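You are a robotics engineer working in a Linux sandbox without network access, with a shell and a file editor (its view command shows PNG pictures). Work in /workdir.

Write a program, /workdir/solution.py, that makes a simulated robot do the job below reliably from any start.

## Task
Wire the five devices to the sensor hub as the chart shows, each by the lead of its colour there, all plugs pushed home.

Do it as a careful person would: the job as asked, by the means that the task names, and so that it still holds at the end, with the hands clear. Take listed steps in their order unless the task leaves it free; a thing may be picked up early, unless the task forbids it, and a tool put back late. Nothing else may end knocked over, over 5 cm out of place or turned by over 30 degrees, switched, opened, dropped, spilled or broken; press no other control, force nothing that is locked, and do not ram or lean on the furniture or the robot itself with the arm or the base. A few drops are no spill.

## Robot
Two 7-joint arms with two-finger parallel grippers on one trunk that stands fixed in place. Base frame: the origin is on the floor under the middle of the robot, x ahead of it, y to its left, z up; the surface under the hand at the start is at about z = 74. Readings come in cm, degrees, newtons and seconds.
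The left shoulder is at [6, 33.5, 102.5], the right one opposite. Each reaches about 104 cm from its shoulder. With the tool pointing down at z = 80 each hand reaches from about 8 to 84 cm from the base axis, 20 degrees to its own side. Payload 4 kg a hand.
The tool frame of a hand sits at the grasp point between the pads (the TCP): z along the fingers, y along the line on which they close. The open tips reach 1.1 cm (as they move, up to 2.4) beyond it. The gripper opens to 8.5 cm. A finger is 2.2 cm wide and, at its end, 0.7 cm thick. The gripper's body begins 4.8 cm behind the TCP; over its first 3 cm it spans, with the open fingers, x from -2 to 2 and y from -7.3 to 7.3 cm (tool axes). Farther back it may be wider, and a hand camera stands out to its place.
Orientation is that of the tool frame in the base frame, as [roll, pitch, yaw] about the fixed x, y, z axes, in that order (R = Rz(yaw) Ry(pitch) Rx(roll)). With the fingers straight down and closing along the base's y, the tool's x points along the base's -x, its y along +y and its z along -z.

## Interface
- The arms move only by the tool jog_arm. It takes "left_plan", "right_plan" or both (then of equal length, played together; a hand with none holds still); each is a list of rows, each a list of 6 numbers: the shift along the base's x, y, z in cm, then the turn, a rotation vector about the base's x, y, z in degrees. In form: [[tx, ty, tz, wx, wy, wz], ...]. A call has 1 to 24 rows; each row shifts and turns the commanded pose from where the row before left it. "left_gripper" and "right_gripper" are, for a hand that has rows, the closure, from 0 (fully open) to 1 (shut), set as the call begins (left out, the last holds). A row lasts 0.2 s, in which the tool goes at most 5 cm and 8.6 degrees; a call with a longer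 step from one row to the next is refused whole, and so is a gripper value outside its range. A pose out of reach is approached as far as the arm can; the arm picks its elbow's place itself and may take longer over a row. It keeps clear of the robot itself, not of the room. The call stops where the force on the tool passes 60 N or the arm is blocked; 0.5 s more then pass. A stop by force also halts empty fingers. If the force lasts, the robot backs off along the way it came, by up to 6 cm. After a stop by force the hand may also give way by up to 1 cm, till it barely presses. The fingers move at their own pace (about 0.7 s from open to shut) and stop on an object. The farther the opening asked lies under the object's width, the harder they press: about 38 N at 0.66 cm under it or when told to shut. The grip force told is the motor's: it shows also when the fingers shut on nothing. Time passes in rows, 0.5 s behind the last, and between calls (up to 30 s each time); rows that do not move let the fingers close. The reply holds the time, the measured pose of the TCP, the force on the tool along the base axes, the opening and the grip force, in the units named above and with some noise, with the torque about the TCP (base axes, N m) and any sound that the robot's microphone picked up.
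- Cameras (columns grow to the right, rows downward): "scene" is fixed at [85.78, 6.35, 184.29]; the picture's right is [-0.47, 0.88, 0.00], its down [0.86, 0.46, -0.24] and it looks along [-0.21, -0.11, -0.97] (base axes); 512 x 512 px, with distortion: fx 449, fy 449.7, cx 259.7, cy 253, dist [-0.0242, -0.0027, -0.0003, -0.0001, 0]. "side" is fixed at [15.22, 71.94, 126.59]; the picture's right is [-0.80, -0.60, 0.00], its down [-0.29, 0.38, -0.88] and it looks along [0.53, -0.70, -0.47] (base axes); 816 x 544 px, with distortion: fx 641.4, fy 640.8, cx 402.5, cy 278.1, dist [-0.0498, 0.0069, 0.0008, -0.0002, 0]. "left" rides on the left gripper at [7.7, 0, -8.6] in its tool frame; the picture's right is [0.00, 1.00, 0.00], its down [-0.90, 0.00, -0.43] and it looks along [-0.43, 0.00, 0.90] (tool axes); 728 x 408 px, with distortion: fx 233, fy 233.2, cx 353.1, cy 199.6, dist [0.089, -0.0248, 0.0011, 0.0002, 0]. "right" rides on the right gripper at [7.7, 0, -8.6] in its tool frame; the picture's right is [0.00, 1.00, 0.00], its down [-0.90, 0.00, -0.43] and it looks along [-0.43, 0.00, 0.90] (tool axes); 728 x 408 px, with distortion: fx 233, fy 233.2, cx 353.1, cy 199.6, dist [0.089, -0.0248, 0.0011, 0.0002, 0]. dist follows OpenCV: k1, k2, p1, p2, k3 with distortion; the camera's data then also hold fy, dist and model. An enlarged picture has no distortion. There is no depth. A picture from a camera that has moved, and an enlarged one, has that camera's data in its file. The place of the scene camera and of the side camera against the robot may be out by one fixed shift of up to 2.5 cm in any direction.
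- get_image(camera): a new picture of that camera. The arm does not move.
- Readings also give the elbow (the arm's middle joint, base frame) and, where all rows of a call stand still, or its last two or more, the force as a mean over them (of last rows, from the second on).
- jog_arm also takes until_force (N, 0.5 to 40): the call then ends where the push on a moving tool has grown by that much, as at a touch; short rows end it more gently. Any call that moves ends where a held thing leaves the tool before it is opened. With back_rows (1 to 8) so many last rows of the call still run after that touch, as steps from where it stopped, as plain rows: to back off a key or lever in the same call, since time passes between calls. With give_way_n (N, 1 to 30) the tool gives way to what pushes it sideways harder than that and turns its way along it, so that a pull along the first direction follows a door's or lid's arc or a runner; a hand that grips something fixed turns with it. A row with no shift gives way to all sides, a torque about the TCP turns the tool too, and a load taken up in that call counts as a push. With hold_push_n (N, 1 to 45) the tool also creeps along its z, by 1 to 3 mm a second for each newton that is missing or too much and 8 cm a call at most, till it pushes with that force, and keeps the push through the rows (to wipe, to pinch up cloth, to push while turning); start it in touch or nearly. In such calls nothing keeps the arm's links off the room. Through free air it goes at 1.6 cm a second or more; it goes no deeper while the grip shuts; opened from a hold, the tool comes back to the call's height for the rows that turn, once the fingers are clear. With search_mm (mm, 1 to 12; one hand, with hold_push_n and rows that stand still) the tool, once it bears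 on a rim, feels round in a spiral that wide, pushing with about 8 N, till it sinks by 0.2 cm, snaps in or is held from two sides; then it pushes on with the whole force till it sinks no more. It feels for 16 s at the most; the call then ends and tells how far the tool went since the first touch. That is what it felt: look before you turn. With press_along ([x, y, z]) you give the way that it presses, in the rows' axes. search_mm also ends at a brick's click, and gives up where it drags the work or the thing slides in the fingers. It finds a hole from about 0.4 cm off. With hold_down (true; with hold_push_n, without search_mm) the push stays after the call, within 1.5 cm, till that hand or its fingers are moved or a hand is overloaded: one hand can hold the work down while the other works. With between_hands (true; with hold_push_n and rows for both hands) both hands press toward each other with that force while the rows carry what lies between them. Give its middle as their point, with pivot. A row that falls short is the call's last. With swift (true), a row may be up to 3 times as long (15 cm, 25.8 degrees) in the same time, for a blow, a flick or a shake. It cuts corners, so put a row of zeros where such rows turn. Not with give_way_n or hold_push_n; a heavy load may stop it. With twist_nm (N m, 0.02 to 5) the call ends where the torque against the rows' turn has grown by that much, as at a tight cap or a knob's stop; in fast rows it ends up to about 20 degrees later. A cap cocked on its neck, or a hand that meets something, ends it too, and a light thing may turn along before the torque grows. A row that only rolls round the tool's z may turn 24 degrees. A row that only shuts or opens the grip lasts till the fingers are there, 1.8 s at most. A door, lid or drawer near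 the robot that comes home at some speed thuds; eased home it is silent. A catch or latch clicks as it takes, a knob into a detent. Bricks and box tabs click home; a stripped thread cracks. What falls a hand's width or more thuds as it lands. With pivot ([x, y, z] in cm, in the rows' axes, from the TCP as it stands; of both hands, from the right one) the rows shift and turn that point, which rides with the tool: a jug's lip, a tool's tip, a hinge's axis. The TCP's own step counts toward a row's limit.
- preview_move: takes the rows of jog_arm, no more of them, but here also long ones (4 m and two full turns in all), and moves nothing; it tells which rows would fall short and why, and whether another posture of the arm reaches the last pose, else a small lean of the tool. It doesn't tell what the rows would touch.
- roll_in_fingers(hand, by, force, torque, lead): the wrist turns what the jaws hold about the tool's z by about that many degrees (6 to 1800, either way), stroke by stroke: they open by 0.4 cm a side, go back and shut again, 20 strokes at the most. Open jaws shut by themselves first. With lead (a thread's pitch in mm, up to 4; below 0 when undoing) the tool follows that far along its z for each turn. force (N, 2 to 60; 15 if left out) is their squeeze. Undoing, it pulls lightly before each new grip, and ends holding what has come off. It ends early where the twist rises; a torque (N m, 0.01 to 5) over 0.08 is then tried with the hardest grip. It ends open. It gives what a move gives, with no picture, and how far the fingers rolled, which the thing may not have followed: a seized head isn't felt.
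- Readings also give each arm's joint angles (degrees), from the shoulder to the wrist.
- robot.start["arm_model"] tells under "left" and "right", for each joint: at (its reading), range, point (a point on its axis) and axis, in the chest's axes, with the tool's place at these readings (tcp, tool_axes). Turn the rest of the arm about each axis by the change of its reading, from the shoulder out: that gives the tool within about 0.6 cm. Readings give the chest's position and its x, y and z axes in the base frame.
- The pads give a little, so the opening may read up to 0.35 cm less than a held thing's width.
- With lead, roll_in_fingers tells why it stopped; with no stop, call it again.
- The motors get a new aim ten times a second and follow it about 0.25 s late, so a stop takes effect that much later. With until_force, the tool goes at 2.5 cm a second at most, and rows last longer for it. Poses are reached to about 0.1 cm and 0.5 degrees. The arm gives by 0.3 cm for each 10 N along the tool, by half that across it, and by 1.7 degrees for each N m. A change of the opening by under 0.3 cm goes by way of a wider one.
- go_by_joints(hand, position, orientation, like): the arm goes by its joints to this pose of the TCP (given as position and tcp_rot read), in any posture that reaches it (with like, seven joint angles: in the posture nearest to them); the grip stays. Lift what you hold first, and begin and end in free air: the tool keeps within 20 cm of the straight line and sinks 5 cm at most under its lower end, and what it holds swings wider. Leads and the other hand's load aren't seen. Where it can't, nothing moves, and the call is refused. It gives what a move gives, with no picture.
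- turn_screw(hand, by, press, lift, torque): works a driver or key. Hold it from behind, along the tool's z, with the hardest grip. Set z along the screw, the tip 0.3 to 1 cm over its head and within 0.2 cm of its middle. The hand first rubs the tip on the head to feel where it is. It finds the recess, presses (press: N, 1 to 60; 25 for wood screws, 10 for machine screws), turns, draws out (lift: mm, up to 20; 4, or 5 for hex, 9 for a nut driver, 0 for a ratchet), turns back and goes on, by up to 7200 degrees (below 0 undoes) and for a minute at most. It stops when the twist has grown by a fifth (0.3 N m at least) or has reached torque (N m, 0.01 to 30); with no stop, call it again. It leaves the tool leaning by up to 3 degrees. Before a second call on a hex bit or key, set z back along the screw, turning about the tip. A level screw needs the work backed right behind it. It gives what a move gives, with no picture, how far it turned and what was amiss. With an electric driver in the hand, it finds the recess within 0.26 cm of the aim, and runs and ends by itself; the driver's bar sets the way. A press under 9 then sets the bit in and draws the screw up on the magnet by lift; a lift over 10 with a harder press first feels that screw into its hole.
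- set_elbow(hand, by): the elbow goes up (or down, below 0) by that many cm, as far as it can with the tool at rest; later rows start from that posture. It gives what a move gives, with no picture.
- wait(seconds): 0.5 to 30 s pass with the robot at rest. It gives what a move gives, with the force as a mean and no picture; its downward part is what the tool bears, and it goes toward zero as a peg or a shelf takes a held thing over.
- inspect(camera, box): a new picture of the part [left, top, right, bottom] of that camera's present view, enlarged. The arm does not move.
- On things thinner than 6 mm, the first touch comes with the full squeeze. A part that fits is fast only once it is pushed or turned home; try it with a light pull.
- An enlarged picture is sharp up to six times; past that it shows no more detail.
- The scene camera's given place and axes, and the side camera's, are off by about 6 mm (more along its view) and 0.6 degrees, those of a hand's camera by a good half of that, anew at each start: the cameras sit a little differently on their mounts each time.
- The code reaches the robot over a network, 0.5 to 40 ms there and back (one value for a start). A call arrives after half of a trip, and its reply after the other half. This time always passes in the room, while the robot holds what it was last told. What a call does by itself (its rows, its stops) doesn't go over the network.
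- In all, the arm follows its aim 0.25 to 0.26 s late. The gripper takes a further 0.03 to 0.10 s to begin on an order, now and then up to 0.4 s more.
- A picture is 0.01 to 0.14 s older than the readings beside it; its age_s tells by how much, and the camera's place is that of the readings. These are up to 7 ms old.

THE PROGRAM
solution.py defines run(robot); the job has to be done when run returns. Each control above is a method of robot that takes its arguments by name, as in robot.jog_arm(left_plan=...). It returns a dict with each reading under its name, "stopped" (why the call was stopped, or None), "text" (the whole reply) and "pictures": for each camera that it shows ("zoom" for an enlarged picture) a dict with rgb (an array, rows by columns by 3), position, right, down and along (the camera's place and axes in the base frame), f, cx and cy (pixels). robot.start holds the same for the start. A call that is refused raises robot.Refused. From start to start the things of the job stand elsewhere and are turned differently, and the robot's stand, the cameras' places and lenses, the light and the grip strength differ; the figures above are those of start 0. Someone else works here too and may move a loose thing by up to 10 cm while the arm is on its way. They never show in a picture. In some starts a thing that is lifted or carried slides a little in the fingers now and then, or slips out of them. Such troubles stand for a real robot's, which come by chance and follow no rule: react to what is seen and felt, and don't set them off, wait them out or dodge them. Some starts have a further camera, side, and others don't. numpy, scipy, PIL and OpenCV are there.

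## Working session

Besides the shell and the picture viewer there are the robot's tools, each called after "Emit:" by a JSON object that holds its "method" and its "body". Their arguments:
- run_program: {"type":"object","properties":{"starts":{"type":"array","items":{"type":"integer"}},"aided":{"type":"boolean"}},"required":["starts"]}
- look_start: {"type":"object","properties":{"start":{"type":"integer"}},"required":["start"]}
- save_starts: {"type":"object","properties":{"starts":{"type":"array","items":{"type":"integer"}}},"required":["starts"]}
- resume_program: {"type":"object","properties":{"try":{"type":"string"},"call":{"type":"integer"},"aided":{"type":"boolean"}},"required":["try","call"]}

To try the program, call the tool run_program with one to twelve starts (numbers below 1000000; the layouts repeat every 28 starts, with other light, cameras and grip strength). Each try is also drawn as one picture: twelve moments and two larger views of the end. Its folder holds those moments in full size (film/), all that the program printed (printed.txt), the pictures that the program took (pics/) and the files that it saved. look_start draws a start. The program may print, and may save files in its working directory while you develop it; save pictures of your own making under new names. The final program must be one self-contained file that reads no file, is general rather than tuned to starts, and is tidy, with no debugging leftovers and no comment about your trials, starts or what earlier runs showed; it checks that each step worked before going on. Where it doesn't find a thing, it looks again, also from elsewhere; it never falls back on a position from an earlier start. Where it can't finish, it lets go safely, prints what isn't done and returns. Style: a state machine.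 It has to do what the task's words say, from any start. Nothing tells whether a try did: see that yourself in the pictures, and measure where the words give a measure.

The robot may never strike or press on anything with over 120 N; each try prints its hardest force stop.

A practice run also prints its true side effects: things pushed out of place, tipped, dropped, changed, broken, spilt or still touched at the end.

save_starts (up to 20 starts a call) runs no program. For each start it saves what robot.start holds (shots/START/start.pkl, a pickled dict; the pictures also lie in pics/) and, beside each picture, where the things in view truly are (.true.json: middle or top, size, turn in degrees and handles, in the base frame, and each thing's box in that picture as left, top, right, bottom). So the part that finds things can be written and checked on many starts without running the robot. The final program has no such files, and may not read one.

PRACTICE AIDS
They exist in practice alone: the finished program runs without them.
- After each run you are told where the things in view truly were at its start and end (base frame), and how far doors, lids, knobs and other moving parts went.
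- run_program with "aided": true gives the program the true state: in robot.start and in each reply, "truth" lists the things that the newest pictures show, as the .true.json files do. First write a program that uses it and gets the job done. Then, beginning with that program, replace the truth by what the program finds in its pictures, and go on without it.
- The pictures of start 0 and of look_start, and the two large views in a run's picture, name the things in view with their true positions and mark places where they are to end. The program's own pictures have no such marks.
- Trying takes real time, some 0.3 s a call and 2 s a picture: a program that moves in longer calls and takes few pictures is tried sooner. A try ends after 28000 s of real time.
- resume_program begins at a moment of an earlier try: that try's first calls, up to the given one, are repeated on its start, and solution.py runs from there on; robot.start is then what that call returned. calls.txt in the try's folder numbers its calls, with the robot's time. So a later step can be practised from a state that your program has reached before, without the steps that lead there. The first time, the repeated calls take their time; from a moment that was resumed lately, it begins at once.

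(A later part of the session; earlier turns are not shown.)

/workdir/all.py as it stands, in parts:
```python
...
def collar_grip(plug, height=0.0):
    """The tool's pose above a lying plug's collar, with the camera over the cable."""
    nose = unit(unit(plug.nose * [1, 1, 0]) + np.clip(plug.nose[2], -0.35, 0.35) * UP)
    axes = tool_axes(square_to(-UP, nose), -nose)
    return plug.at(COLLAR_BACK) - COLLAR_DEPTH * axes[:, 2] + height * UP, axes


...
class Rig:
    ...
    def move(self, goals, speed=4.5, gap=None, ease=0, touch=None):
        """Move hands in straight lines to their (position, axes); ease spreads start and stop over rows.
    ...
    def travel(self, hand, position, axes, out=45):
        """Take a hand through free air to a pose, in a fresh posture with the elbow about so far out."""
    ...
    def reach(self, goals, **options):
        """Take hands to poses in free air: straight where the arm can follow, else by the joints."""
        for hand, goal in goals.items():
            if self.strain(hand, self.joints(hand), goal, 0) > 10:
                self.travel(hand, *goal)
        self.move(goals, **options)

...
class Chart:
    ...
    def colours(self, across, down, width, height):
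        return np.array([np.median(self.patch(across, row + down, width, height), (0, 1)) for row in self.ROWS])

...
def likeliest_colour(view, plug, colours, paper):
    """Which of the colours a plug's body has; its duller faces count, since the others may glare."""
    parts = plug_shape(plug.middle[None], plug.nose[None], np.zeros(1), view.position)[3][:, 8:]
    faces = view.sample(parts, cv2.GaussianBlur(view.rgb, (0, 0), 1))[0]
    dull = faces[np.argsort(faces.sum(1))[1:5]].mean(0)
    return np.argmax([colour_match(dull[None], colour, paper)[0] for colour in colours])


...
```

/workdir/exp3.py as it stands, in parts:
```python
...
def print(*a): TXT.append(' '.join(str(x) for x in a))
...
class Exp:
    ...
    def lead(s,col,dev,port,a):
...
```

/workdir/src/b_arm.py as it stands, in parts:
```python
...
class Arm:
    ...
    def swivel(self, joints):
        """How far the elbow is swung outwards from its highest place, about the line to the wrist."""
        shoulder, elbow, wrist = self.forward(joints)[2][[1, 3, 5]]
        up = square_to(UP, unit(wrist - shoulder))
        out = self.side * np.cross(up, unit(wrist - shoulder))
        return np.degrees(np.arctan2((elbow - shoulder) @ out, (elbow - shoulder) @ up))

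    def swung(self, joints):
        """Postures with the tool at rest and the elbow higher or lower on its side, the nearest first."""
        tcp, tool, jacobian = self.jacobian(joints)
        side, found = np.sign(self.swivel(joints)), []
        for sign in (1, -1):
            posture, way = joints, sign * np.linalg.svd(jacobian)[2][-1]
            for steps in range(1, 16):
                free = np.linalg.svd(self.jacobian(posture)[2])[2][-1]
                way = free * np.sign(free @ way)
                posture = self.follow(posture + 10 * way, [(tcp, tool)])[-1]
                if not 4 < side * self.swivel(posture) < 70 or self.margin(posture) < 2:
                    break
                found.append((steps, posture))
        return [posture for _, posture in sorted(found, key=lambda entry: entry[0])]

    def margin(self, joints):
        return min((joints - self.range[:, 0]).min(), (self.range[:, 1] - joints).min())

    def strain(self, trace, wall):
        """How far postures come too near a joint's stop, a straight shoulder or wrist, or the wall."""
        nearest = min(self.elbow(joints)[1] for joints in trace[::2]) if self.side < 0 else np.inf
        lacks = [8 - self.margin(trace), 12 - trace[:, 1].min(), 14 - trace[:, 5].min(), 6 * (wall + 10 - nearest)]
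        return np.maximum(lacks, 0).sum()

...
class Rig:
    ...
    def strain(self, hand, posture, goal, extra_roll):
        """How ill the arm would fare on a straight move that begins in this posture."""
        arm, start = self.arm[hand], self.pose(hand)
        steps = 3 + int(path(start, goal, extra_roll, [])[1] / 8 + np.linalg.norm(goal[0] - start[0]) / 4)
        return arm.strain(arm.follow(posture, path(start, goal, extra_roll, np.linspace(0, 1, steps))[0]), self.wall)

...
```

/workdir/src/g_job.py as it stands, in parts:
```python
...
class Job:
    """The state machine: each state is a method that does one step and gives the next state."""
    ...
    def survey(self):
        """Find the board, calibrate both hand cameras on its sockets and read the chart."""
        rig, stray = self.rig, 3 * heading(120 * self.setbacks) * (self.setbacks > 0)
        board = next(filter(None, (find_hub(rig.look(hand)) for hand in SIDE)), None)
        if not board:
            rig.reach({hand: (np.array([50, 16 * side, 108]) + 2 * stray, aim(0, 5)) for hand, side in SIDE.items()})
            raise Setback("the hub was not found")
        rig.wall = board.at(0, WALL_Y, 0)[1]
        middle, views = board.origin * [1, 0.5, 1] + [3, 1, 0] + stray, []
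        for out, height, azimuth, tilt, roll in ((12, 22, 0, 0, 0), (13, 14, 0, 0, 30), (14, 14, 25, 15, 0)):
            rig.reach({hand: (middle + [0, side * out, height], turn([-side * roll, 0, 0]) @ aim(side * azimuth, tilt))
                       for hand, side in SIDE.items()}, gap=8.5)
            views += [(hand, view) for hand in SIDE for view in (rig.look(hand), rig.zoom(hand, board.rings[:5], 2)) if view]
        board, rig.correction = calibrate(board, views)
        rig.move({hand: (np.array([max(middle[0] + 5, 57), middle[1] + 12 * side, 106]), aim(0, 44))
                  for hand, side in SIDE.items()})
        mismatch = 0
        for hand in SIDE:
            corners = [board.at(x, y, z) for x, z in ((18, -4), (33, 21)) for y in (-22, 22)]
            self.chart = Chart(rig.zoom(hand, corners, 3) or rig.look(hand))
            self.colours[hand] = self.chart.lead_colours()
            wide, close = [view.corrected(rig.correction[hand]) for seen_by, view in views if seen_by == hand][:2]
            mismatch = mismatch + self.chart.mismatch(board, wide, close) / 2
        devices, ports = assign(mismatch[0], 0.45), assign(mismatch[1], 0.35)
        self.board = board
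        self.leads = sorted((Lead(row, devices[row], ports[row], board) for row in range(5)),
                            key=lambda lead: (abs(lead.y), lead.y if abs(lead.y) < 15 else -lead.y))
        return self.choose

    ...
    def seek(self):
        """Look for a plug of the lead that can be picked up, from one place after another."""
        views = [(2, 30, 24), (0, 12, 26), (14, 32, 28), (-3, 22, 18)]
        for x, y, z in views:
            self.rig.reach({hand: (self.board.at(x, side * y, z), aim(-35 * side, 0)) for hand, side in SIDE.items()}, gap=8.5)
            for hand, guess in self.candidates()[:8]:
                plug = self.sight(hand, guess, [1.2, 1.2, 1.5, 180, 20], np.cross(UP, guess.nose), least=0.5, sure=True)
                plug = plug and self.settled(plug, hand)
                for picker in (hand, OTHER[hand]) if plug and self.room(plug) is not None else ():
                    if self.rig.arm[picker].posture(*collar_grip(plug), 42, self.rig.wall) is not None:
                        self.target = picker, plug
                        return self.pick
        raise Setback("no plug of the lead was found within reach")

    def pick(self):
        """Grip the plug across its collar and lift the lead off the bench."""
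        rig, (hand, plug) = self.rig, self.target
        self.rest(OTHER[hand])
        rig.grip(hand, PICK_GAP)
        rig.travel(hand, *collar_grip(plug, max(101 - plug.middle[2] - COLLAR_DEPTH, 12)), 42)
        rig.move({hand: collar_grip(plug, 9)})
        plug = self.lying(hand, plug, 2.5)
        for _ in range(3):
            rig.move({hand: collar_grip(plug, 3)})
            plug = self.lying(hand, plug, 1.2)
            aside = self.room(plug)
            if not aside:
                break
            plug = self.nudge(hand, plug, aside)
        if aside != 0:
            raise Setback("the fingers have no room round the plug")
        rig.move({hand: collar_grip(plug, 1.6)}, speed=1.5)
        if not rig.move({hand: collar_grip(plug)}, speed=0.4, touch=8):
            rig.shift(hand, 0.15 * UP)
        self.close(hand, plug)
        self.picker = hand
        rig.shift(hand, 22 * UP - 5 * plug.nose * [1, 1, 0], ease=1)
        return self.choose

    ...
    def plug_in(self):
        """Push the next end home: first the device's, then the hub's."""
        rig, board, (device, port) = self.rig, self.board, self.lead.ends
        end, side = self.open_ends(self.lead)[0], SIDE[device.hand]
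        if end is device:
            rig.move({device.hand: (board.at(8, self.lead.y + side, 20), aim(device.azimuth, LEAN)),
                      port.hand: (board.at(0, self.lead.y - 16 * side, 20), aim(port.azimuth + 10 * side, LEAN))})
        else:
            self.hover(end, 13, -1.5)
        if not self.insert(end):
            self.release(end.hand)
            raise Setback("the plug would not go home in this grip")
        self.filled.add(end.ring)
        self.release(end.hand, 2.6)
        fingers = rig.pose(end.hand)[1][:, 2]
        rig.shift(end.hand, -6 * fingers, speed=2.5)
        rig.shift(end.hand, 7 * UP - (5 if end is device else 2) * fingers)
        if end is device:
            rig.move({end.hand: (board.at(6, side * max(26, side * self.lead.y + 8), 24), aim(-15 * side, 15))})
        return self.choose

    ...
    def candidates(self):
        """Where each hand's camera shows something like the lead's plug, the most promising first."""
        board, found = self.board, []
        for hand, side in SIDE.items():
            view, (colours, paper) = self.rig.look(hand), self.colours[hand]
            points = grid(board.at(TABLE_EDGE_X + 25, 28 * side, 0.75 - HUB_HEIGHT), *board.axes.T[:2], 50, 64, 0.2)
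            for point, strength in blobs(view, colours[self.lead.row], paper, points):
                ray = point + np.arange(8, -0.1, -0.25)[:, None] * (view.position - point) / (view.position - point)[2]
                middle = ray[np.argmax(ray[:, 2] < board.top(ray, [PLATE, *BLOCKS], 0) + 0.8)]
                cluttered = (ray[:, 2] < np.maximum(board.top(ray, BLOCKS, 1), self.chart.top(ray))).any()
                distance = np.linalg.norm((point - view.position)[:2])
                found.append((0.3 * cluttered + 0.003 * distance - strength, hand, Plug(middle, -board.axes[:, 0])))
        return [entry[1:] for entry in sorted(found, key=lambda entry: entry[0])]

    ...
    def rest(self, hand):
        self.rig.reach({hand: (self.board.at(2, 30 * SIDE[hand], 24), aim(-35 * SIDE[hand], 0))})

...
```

```bash
cd /workdir; python - <<'E'
import re
p='src/g_job.py'; s=open(p).read()
s=s.replace('''        views = [(2, 30, 24), (0, 12, 26), (14, 32, 28), (-3, 22, 18)]
        for x, y, z in views:
            self.rig.reach({hand: (self.board.at(x, side * y, z), aim(-35 * side, 0)) for hand, side in SIDE.items()}, gap=8.5)
''','''        for x, y, z, tilt in ((2, 30, 24, 0), (0, 12, 24, 0), (6, 30, 26, 20), (-3, 22, 20, 0)):
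            self.rig.reach({hand: (self.board.at(x, side * y, z), aim(25 * side, tilt)) for hand, side in SIDE.items()}, gap=8.5)
''')
s=s.replace("aim(-35 * SIDE[hand], 0))})","aim(25 * SIDE[hand], 0))})")
s=s.replace('''        rig.travel(hand, *collar_grip(plug, max(101 - plug.middle[2] - COLLAR_DEPTH, 12)), 42)
''','''        position, axes = collar_grip(plug, 12)
        rig.travel(hand, np.maximum(position, [45, -np.inf, 101]), axes, 42)
''')
s=s.replace("rig.move({end.hand: (board.at(6, side * max(26, side * self.lead.y + 8), 24), aim(-15 * side, 15))})","rig.move({end.hand: (board.at(4, side * 30, 24), aim(10 * side, 10))})")
open(p,'w').write(s)
E
time python mock2.py > m2.txt; cat m2.txt
```

```text
0 [53. -3.] t 587 elb 5 go 15 l-speed=-94.3(plug_in:967) r-speed=-125.9(seek:857) wall=1.9(plug_in:966) arms=7.9(catch:947) travelz=20.2(catch:931) cable=12.2(catch:931) 
1 [48. -8.] t 594 elb 4 go 16 l-speed=-84.5(plug_in:967) r-speed=-128.3(plug_in:967) wall=2.9(seek:857) arms=7.9(catch:947) travelz=5.8(survey:822) cable=12.2(catch:931) 
2 [53.  7.] t 627 elb 15 go 20 l-speed=-146.1(seek:857) r-speed=-62.9(plug_in:959) wall=0.4(survey:822) arms=7.9(catch:947) travelz=11.4(survey:822) nudge=-0.6(pick:882) cable=12.2(catch:931) lj6=4.8(plug_in:960) 
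3 [48. -3.] t 614 elb 10 go 19 l-speed=-126.5(plug_in:967) r-speed=-146.0(plug_in:967) wall=-1.8(plug_in:969) arms=7.9(catch:947) travelz=14.0(survey:822) cable=12.2(catch:931) nudge=-0.6(pick:882) 
4 [58.  7.] t 611 elb 19 go 15 l-speed=-121.3(plug_in:967) r-speed=-76.1(plug_in:956) wall=1.4(survey:822) arms=7.9(catch:947) travelz=20.5(catch:931) cable=12.2(catch:931) lj6=7.2(plug_in:964) 
5 [58.  2.] t 606 elb 6 go 17 wall=-0.3(plug_in:969) arms=7.9(catch:947) travelz=12.1(survey:822) l-speed=-90.1(seek:857) r-speed=-78.3(plug_in:956) cable=12.2(catch:931) nudge=-1.2(pick:882) lj6=5.7(plug_in:964) 
6 [58.  7.] t 606 elb 17 go 15 l-speed=-121.4(plug_in:967) r-speed=-76.1(plug_in:956) wall=1.7(catch:931) arms=7.9(catch:947) travelz=20.4(catch:931) cable=12.2(catch:931) lj6=7.2(plug_in:960) 
7 [53.  2.] t 601 elb 10 go 17 l-speed=-101.6(seek:857) r-speed=-94.6(plug_in:967) wall=1.8(catch:931) arms=7.9(catch:947) travelz=16.9(seek:857) cable=12.2(catch:931) lj6=3.6(plug_in:960) 
8 [48. -3.] t 610 elb 9 go 18 l-speed=-126.2(plug_in:967) r-speed=-146.2(plug_in:967) wall=-1.7(plug_in:969) arms=7.9(catch:947) travelz=16.6(seek:857) nudge=-2.4(pick:882) cable=12.2(catch:931) 
9 [58.  7.] t 607 elb 15 go 16 l-speed=-120.9(plug_in:967) r-speed=-76.1(plug_in:956) wall=0.4(survey:822) arms=7.9(catch:947) travelz=11.7(survey:822) cable=12.2(catch:931) lj6=7.3(plug_in:960) 
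10 [48. -3.] t 611 elb 12 go 18 l-speed=-126.6(plug_in:967) r-speed=-145.8(plug_in:967) wall=2.0(plug_in:956) arms=7.9(catch:947) travelz=13.9(survey:822) nudge=-0.6(pick:882) cable=12.2(catch:931) 
11 [53.  2.] t 623 elb 15 go 17 l-speed=-101.6(seek:857) r-speed=-94.6(plug_in:967) wall=2.0(plug_in:966) arms=7.9(catch:947) travelz=16.9(seek:857) nudge=-1.2(pick:882) cable=12.2(catch:931) lj6=3.7(plug_in:960) 
12 [48. -3.] t 622 elb 12 go 20 wall=0.5(survey:822) arms=7.9(catch:947) travelz=11.5(survey:822) l-speed=-126.0(plug_in:967) r-speed=-146.0(plug_in:967) cable=12.2(catch:931) 
13 [53.  7.] t 625 elb 16 go 19 l-speed=-145.8(seek:857) r-speed=-62.9(plug_in:959) wall=0.3(survey:822) arms=7.9(catch:947) travelz=11.4(survey:822) cable=12.2(catch:931) lj6=4.9(plug_in:964) nudge=-1.2(pick:882) 
14 [48.  2.] t 606 elb 14 go 17 l-speed=-124.7(plug_in:967) r-speed=-130.3(plug_in:967) wall=1.5(plug_in:956) arms=7.9(catch:947) travelz=16.9(seek:857) cable=12.2(catch:931) 
15 [53. 12.] t 618 elb 19 go 18 l-speed=-158.2(seek:857) r-speed=-73.8(plug_in:967) wall=2.0(plug_in:966) arms=7.9(catch:947) travelz=13.9(survey:822) cable=12.2(catch:931) lj6=5.5(plug_in:960) 
16 [48.  7.] t 614 elb 21 go 17 l-speed=-111.3(plug_in:967) r-speed=-77.9(plug_in:967) wall=0.9(survey:822) arms=7.9(catch:947) travelz=17.0(seek:857) cable=12.2(catch:931) 
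17 [48.  2.] t 605 elb 16 go 17 l-speed=-124.5(plug_in:967) r-speed=-130.1(plug_in:967) wall=1.5(plug_in:956) arms=7.9(catch:947) travelz=16.9(seek:857) cable=12.2(catch:931) 
18 [58.  2.] t 589 elb 4 go 15 l-speed=-90.0(seek:857) r-speed=-78.3(plug_in:956) wall=-0.3(plug_in:969) arms=7.9(catch:947) travelz=20.8(catch:931) cable=12.2(catch:931) lj6=5.6(plug_in:960) 
19 [58.  7.] t 621 elb 21 go 15 l-speed=-121.3(plug_in:967) r-speed=-76.1(plug_in:956) wall=2.0(catch:931) arms=7.9(catch:947) travelz=20.6(catch:931) nudge=-0.6(pick:882) cable=12.2(catch:931) lj6=5.5(plug_in:964) 
20 [53.  2.] t 605 elb 14 go 17 l-speed=-101.5(seek:857) r-speed=-94.5(plug_in:967) wall=0.9(survey:822) arms=7.9(catch:947) travelz=16.8(seek:857) cable=12.2(catch:931) lj6=3.7(plug_in:964) 
21 [48. -3.] t 616 elb 9 go 18 l-speed=-126.0(plug_in:967) r-speed=-145.7(plug_in:967) wall=-1.7(plug_in:969) arms=7.9(catch:947) travelz=16.6(seek:857) nudge=-0.6(pick:882) cable=12.2(catch:931) 
22 [58. -3.] t 590 elb 4 go 15 l-speed=-68.9(seek:857) r-speed=-104.9(seek:857) wall=0.9(plug_in:967) arms=7.9(catch:947) travelz=19.4(catch:931) cable=12.2(catch:931) rj6=2.9(plug_in:964) 
23 [58.  7.] t 619 elb 19 go 15 l-speed=-120.9(plug_in:967) r-speed=-76.1(plug_in:956) wall=1.9(catch:931) arms=7.9(catch:947) travelz=20.4(catch:931) nudge=-1.2(pick:882) cable=12.2(catch:931) lj6=5.4(plug_in:960) 
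24 [58.  2.] t 598 elb 4 go 15 l-speed=-90.0(seek:857) r-speed=-78.3(plug_in:956) wall=-0.3(plug_in:969) arms=7.9(catch:947) travelz=20.2(catch:931) cable=12.2(catch:931) lj6=5.6(plug_in:960) nudge=-1.8(pick:882) 
25 [53. -3.] t 593 elb 9 go 15 l-speed=-94.5(plug_in:967) r-speed=-126.2(seek:857) wall=-0.7(plug_in:969) arms=7.9(catch:947) travelz=18.9(catch:931) cable=12.2(catch:931) 
26 [48.  7.] t 616 elb 20 go 17 l-speed=-111.3(plug_in:967) r-speed=-77.5(plug_in:967) wall=1.7(plug_in:956) arms=7.9(catch:947) travelz=17.0(seek:857) cable=12.2(catch:931) 
27 [43. 12.] t 637 elb 22 go 19 l-speed=-185.8(plug_in:967) r-speed=-95.8(plug_in:967) wall=0.7(survey:822) arms=7.9(catch:947) travelz=10.9(survey:822) cable=12.2(catch:931) nudge=-1.8(pick:882) 
real	4m49.015s
user	9m15.262s
sys	0m0.517s
```

```bash
cd /workdir; (python mock2.py 1 > m1.txt &  python mock2.py 3 > m3.txt; wait); head -14 m1.txt | cut -c1-220; echo; head -12 m3.txt | cut -c1-220; grep -n -B3 -A3 "plug_in:969" m3.txt | cut -c1-220 | head -50
```

```text
2 jog survey:822 l [50.96, 9.25, 100.3] q [11, 32, -30, 75, 16, 77, 140] ey 30 r [50.96, -14.75, 100.3] q [62, 42, 77, 82, -41, 87, -167] ey -8
4 jog survey:822 l [50.96, 10.24, 92.3] q [-19, 38, -45, 98, -4, 44, 166] ey 42 r [50.96, -15.76, 92.3] q [40, 41, 60, 101, -64, 81, -137] ey -16
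14 GO survey:822 r [50.96, -16.75, 92.3] q [-17, 56, -87, 101, 72, 85, 73] ey -44
16 jog survey:822 l [50.96, 11.25, 92.3] q [26, 28, -11, 97, 24, 51, 105] ey 25 r [50.96, -16.76, 92.3] q [-17, 56, -87, 101, 72, 85, 73] ey -44
18 jog survey:826 l [57.0, 9.24, 106.0] q [34, 14, -6, 104, 52, 36, 105] ey 28 r [57.0, -14.75, 106.0] q [-23, 45, -96, 108, 90, 80, 88] ey -46
19 elbow seek:857 r [57.0, -14.75, 106.0] q [-24, 41, -91, 108, 87, 73, 89] ey -45
21 jog seek:857 l [49.96, 22.49, 102.3] q [6, 21, -10, 85, 4, 74, 138] ey 32 r [49.96, -37.51, 102.3] q [-48, 53, -96, 85, 53, 98, 113] ey -59
24 jog pick:870 r [49.96, -37.51, 102.3] q [-48, 53, -96, 85, 53, 98, 113] ey -59
24 jog pick:871 l [49.96, 22.49, 102.3] q [6, 21, -10, 85, 4, 74, 138] ey 32
34 GO pick:873 l [47.74, 22.93, 101.0] q [-24, 29, -59, 90, 25, 76, -40] ey 42
35 jog pick:874 l [47.74, 22.93, 85.55] q [-18, 40, -49, 105, 37, 53, -50] ey 42
38 jog pick:877 l [47.75, 22.93, 79.55] q [-15, 45, -44, 108, 44, 45, -55] ey 41
40 jog pick:885 l [47.74, 22.94, 78.15] q [-14, 47, -42, 108, 45, 43, -56] ey 41
42 jog pick:886 l [47.74, 22.93, 76.55] q [-13, 48, -40, 109, 47, 41, -58] ey 41

2 jog survey:822 l [50.96, 11.75, 100.3] q [12, 29, -21, 78, 10, 75, 146] ey 29 r [50.96, -12.25, 100.3] q [-10, 44, -70, 77, 41, 86, 123] ey -39
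4 GO survey:822 l [50.96, 12.74, 92.3] q [-25, 40, -50, 98, 1, 45, 164] ey 45
6 jog survey:822 l [50.96, 12.75, 92.3] q [-25, 40, -50, 98, 1, 45, 164] ey 45 r [50.96, -13.26, 92.3] q [-36, 58, -80, 98, 39, 54, 132] ey -55
7 elbow survey:822 r [50.96, -13.26, 92.3] q [-35, 55, -76, 98, 33, 51, 137] ey -53
9 jog survey:822 l [50.96, 13.74, 92.3] q [19, 27, -17, 99, 27, 50, 105] ey 27 r [50.96, -14.25, 92.3] q [-1, 34, -47, 99, 46, 59, 90] ey -34
11 jog survey:826 l [57.0, 11.75, 106.0] q [25, 13, -13, 107, 53, 35, 105] ey 30 r [57.0, -12.26, 106.0] q [-4, 18, -49, 106, 66, 44, 96] ey -35
13 jog seek:857 l [49.96, 27.49, 102.3] q [-4, 21, -15, 86, 6, 74, 143] ey 35 r [49.96, -32.51, 102.3] q [-35, 29, -56, 86, 24, 78, 132] ey -45
15 jog pick:870 r [49.96, -32.51, 102.3] q [-35, 29, -56, 86, 24, 78, 132] ey -45
16 jog pick:871 l [49.96, 27.49, 102.3] q [-4, 21, -15, 86, 6, 74, 143] ey 35
25 GO pick:873 l [45.0, 25.7, 101.0] q [-30, 24, -58, 96, 21, 72, -38] ey 42
27 jog pick:874 l [38.57, 25.7, 85.55] q [-24, 29, -49, 122, 33, 43, -54] ey 42
30 jog pick:877 l [38.56, 25.7, 79.55] q [-16, 36, -39, 126, 43, 32, -63] ey 40
40-96 jog plug_in:964 l [57.34, -2.08, 82.75] q [-7, 74, -81, 105, 111, 63, 107] ey 39
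41-98 jog plug_in:966 l [54.52, -0.11, 87.66] q [-10, 68, -85, 110, 105, 65, 107] ey 41
42-99 jog plug_in:967 l [52.17, 1.53, 98.76] q [-14, 58, -97, 107, 89, 70, 115] ey 43
43:101 jog plug_in:969 l [51.96, 27.49, 102.3] q [-37, 52, -99, 92, 61, 93, 111] ey 54
44-102 jog plug_in:959 r [45.71, -10.97, 96.6] q [1, 17, -51, 123, 68, 39, 85] ey -34
45-104 jog plug_in:960 r [47.21, -10.98, 86.09] q [11, 33, -41, 129, 101, 41, 52] ey -29
46-107 jog plug_in:960 r [47.21, -10.98, 84.4] q [12, 36, -40, 130, 106, 43, 47] ey -29
--
86-211 jog plug_in:964 r [57.34, -12.94, 83.35] q [-30, 77, -88, 117, 110, 62, 119] ey -54
87-212 jog plug_in:966 r [54.52, -14.92, 88.26] q [-34, 71, -94, 121, 102, 63, 120] ey -56
88-214 jog plug_in:967 r [52.17, -16.56, 99.36] q [-41, 61, -108, 116, 83, 68, 129] ey -58
89:216 jog plug_in:969 r [51.96, -32.51, 102.3] q [-45, 52, -100, 92, 60, 91, 117] ey -57
90-217 jog plug_in:959 l [45.73, 1.82, 96.6] q [16, 24, -47, 113, 68, 46, 84] ey 29
91-219 jog plug_in:960 l [47.22, 1.82, 86.09] q [23, 36, -37, 119, 93, 42, 59] ey 24
92-221 jog plug_in:960 l [47.23, 1.82, 84.4] q [24, 39, -36, 120, 97, 42, 55] ey 23
--
132-327 jog plug_in:964 l [57.34, 7.92, 84.55] q [-8, 44, -45, 114, 106, 21, 97] ey 38
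133-328 jog plug_in:966 l [54.52, 9.9, 89.46] q [-12, 34, -46, 118, 88, 16, 111] ey 39
134-330 jog plug_in:967 l [52.17, 11.54, 100.56] q [-35, 29, -76, 113, 53, 32, 146] ey 45
135:332 jog plug_in:969 l [51.96, 27.49, 102.3] q [-34, 29, -65, 92, 34, 70, 133] ey 45
136-334 jog plug_in:959 r [45.72, 5.75, 96.2] q [14, 52, -81, 102, 88, 82, 75] ey -26
137-335 jog plug_in:960 r [47.22, 5.75, 85.7] q [16, 61, -72, 107, 101, 78, 66] ey -24
138-338 jog plug_in:960 r [47.21, 5.76, 84.0] q [16, 63, -71, 108, 103, 78, 64] ey -23
--
185-456 jog plug_in:966 l [54.02, 18.93, 89.46] q [-17, 28, -42, 125, 103, 16, 87] ey 39
186-457 elbow plug_in:967 l [54.02, 18.93, 89.46] q [-21, 31, -48, 125, 101, 20, 89] ey 41
187-458 jog plug_in:967 l [51.33, 19.91, 100.56] q [-48, 21, -77, 119, 50, 28, 139] ey 44
188:460 jog plug_in:969 l [51.96, 27.49, 102.3] q [-34, 29, -66, 92, 35, 70, 132] ey 45
189-461 jog plug_in:959 r [45.72, -2.65, 96.2] q [-1, 49, -87, 114, 88, 80, 74] ey -34
190-463 jog plug_in:960 r [47.22, -2.65, 85.7] q [4, 60, -76, 120, 103, 77, 63] ey -31
191-465 jog plug_in:960 r [47.21, -2.64, 84.0] q [5, 62, -74, 121, 106, 77, 61] ey -31
--
231-571 jog plug_in:964 r [57.26, -22.77, 83.55] q [-30, 47, -54, 123, 118, 29, 86] ey -49
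232-573 jog plug_in:966 r [54.02, -23.94, 88.46] q [-34, 35, -55, 127, 107, 21, 93] ey -47
233-574 jog plug_in:967 r [51.33, -24.92, 99.56] q [-59, 25, -83, 121, 53, 28, 143] ey -48
234:576 jog plug_in:969 r [51.96, -32.51, 102.3] q [-43, 31, -71, 93, 36, 71, 137] ey -48
235-577 jog plug_in:959 l [45.72, -6.58, 96.2] q [15, 53, -81, 101, 89, 84, 75] ey 26
236-579 jog plug_in:960 l [47.22, -6.57, 85.7] q [17, 62, -72, 106, 101, 79, 66] ey 23
237-581 jog plug_in:960 l [47.22, -6.58, 84.0] q [17, 64, -71, 106, 103, 79, 65] ey 23
--
241-597 jog plug_in:966 l [43.83, -5.99, 86.86] q [18, 60, -74, 110, 98, 81, 62] ey 23
242-599 jog plug_in:967 l [42.7, -5.79, 95.5] q [16, 52, -82, 105, 88, 85, 70] ey 25
243-601 jog check:1012 l [46.96, 17.49, 98.3] q [-32, 59, -108, 111, 72, 84, 119] ey 53 r [46.96, -22.51, 98.3] q [-49, 30, -85, 113, 44, 50, 150] ey -49
244:3 [48. -3.] t 614 elb 10 go 19 l-speed=-126.5(plug_in:967) r-speed=-146.0(plug_in:967) wall=-1.8(plug_in:969) arms=7.9(catch:947) travelz=14.0(survey:822) cable=12.2(catch:931) nudge=-0.6(pick:882) 
```

```bash
cd /workdir; python - <<'E'
p='src/b_arm.py'; s=open(p).read()
s=s.replace('''        side, found = np.sign(self.swivel(joints)), []
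''','''        now, found = self.swivel(joints), []
''').replace('''                if not 4 < side * self.swivel(posture) < 70 or self.margin(posture) < 2:
''','''                if not 4 < np.sign(now) * self.swivel(posture) < max(70, abs(now)) or self.margin(posture) < 2:
''')
open(p,'w').write(s)
p='src/g_job.py'; s=open(p).read()
s=s.replace('''        for out, height, azimuth, tilt, roll in ((12, 22, 0, 0, 0), (13, 14, 0, 0, 30), (14, 14, 25, 15, 0)):
            rig.reach({hand''','''        for hand, side in SIDE.items():
            joints = rig.joints(hand)
            if joints[2] > 0 or joints[6] < 0 or rig.arm[hand].strain(joints[None], rig.wall) > 0:
                rig.travel(hand, np.array([52, board.origin[1] + 22 * side, 106]), aim(10 * side, 0))
        for out, height, azimuth, tilt, roll in ((12, 22, 5, 0, 0), (13, 14, 15, 0, 30), (14, 14, 25, 15, 0)):
            rig.move({hand''').replace('''aim(side * azimuth, tilt))
                       for hand, side in SIDE.items()}, gap=8.5)
            views''','''aim(side * azimuth, tilt))
                      for hand, side in SIDE.items()}, gap=8.5)
            views''')
open(p,'w').write(s)
E
cat > spy.py <<'E'


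# ---------------------------------------------------------------- development wrapper
import pickle, sys, time, traceback
LOG = []; OUT = open('log.txt', 'w'); np.set_printoptions(suppress=True, precision=2, linewidth=200)
def say(*a): print(*a, file=OUT, flush=True)
def where():
    f = sys._getframe(); out = []
    while f:
        if isinstance(f.f_locals.get('self'), Job) and f.f_code.co_name not in ('run', '<lambda>', '<dictcomp>', '<listcomp>', '<genexpr>', 'wrapped'): out.append(f.f_code.co_name if out and 0 else '%s:%d' % (f.f_code.co_name, f.f_lineno))
        f = f.f_back
    return '>'.join(out[::-1][:2])
class Spy:
    def __init__(s, r): s.r = r; s.start = r.start; s.Refused = r.Refused; s.n = 0; s.truth = None; s.t = r.start['t']
    def __getattr__(s, name):
        def f(**k):
            try: r = getattr(s.r, name)(**k)
            except s.Refused as e: s.n += 1; say(s.n, 'REFUSED', name, where(), e); raise
            s.n += 1; s.t = r.get('t', s.t)
            if name in ('get_image', 'inspect'):
                T = r.get('truth'); s.truth = T['things'] if isinstance(T, dict) else T
                pic = dict(list(r['pictures'].values())[0]); pic['jpg'] = cv2.imencode('.jpg', pic.pop('rgb')[..., ::-1], [1, 97, cv2.IMWRITE_JPEG_SAMPLING_FACTOR, cv2.IMWRITE_JPEG_SAMPLING_FACTOR_444])[1]
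                LOG.append(dict(n=s.n, tag=where(), cam=k['camera'], pic=pic, truth=s.truth, last={k: v for k, v in r.items() if k not in ('pictures', 'truth', 'text', 'arm_model')}))
                if len(LOG) == 1: say('picture reply keys', list(r))
            else:
                extra = [l for l in r['text'].splitlines() if l.startswith('heard') or 'search' in l or 'touch' in l]
                say('%d %s %.1f %s' % (s.n, name[:3], r['t'], where()), *['%s %s op %.2f q %s ey %.0f F %s' % (h[0].upper(), r[h + '_position'], r[h + '_opening'], [round(x) for x in r[h + '_joint angles']], r[h + '_elbow'][1], [round(x) for x in r[h + '_wrist_force']]) for h in SIDE if h + '_plan' in k or k.get('hand') == h], r['stopped'] or '', *extra)
            return r
        return f
NAMES = ['grey', 'black', 'yellow', 'green', 'orange']
def run(robot):
    spy = Spy(robot); job = Job(spy); real_fit = fit_plug
    def fit(view, colour, paper, guess, reach, side):
        t0 = time.process_time(); plug = real_fit(view, colour, paper, guess, reach, side)
        hand = LOG[-1]['cam']; row = int(np.argmin(np.abs(job.colours[hand][0] - colour).sum(1))); err = ''
        P = [np.array(t['centre']) for t in spy.truth or [] if t['name'] == NAMES[row] + ' plug']
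        if P: err = 'err %s' % min((plug.middle - p for p in P), key=np.linalg.norm)
        LOG[-1].update(row=row, guess=(guess.middle, guess.nose), reach=reach, side=side, fit=(plug.middle, plug.nose, plug.score), correction=job.rig.correction[hand], colours=job.colours[hand])
        say('  %d fit %s %s %s score %.2f col %s at %s nose %s moved %s %s cpu %.1f' % (spy.n, where(), hand[0], NAMES[row], plug.score, NAMES[likeliest_colour(view, plug, job.colours[hand][0], paper)], plug.middle, plug.nose, plug.middle - guess.middle, err, time.process_time() - t0))
        return plug
    globals()['fit_plug'] = fit
    def wrap(name):
        inner = getattr(job, name)
        def wrapped(*a, **k):
            r = inner(*a, **k)
            if name == 'measure': say('    held tip %s nose %s' % (r.at(0), r.nose))
            if name == 'survey': say('BOARD', job.board.origin, job.board.yaw, job.rig.correction, job.chart.place, [(l.row, l.y, l.port) for l in job.leads], job.colours)
            if name == 'room': say('    room', r)
            if name == 'depth': say('    depth %.2f' % r)
            if name == 'candidates': say('    candidates', [(h[0], g.middle[:2].round().tolist()) for h, g in r[:8]])
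            return r
        wrapped.__name__ = name; setattr(job, name, wrapped)
    for name in ('measure', 'survey', 'room', 'depth', 'candidates'): wrap(name)
    import builtins
    globals()['print'] = lambda *a, **k: (builtins.print(*a, **k), None) if k else (builtins.print('%d %.0f' % (spy.n, spy.t), *a), say('!!!', *a))
    try:
        if 'PREP' in globals(): PREP(job, spy)
        job.run()
    except Exception:
        print(traceback.format_exc()[-900:])
    print('end: filled', sorted(job.filled), 'setbacks', job.setbacks)
    pickle.dump(LOG, open('log.pkl', 'wb'))
E
cat src/*.py spy.py > solution.py; python -c "
import ast;ast.parse(open('solution.py').read())"; time python mock2.py 1 3 8 15 27 21 2 12 | cut -c1-250
```

```text
1 [48. -8.] t 594 elb 3 go 16 wall=3.2(plug_in:973) arms=7.9(catch:951) travelz=15.3(survey:824) l-speed=-84.5(plug_in:971) r-speed=-128.3(plug_in:971) cable=12.2(catch:935) 
3 [48. -3.] t 610 elb 12 go 17 l-speed=-126.5(plug_in:971) r-speed=-146.0(plug_in:971) wall=1.8(plug_in:960) arms=7.9(catch:951) travelz=16.5(seek:861) cable=12.2(catch:935) nudge=-0.6(pick:886) 
8 [48. -3.] t 607 elb 10 go 17 l-speed=-126.2(plug_in:971) r-speed=-146.2(plug_in:971) wall=1.9(plug_in:960) arms=7.9(catch:951) travelz=16.6(seek:861) nudge=-2.4(pick:886) cable=12.2(catch:935) 
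15 [53. 12.] t 614 elb 18 go 17 l-speed=-158.2(seek:861) r-speed=-73.8(plug_in:971) wall=2.0(plug_in:970) arms=7.9(catch:951) travelz=17.0(seek:861) cable=12.2(catch:935) lj6=5.5(plug_in:964) 
27 [43. 12.] t 630 elb 24 go 17 l-speed=-185.8(plug_in:971) r-speed=-95.8(plug_in:971) wall=1.7(survey:826) arms=7.9(catch:951) travelz=17.1(seek:861) cable=12.2(catch:935) nudge=-1.8(pick:886) 
21 [48. -3.] t 615 elb 11 go 17 l-speed=-126.0(plug_in:971) r-speed=-145.7(plug_in:971) wall=1.9(plug_in:960) arms=7.9(catch:951) travelz=16.6(seek:861) nudge=-0.6(pick:886) cable=12.2(catch:935) 
2 [53.  7.] t 619 elb 16 go 17 l-speed=-146.1(seek:861) r-speed=-62.9(plug_in:963) wall=1.2(survey:826) arms=7.9(catch:951) travelz=17.0(seek:861) nudge=-0.6(pick:886) cable=12.2(catch:935) lj6=4.8(plug_in:964) 
12 [48. -3.] t 614 elb 11 go 18 wall=1.8(hand_over:921) arms=7.9(catch:951) travelz=16.8(seek:861) l-speed=-126.0(plug_in:971) r-speed=-146.0(plug_in:971) cable=12.2(catch:935) 
real	1m20.061s
user	2m33.389s
sys	0m0.219s
```

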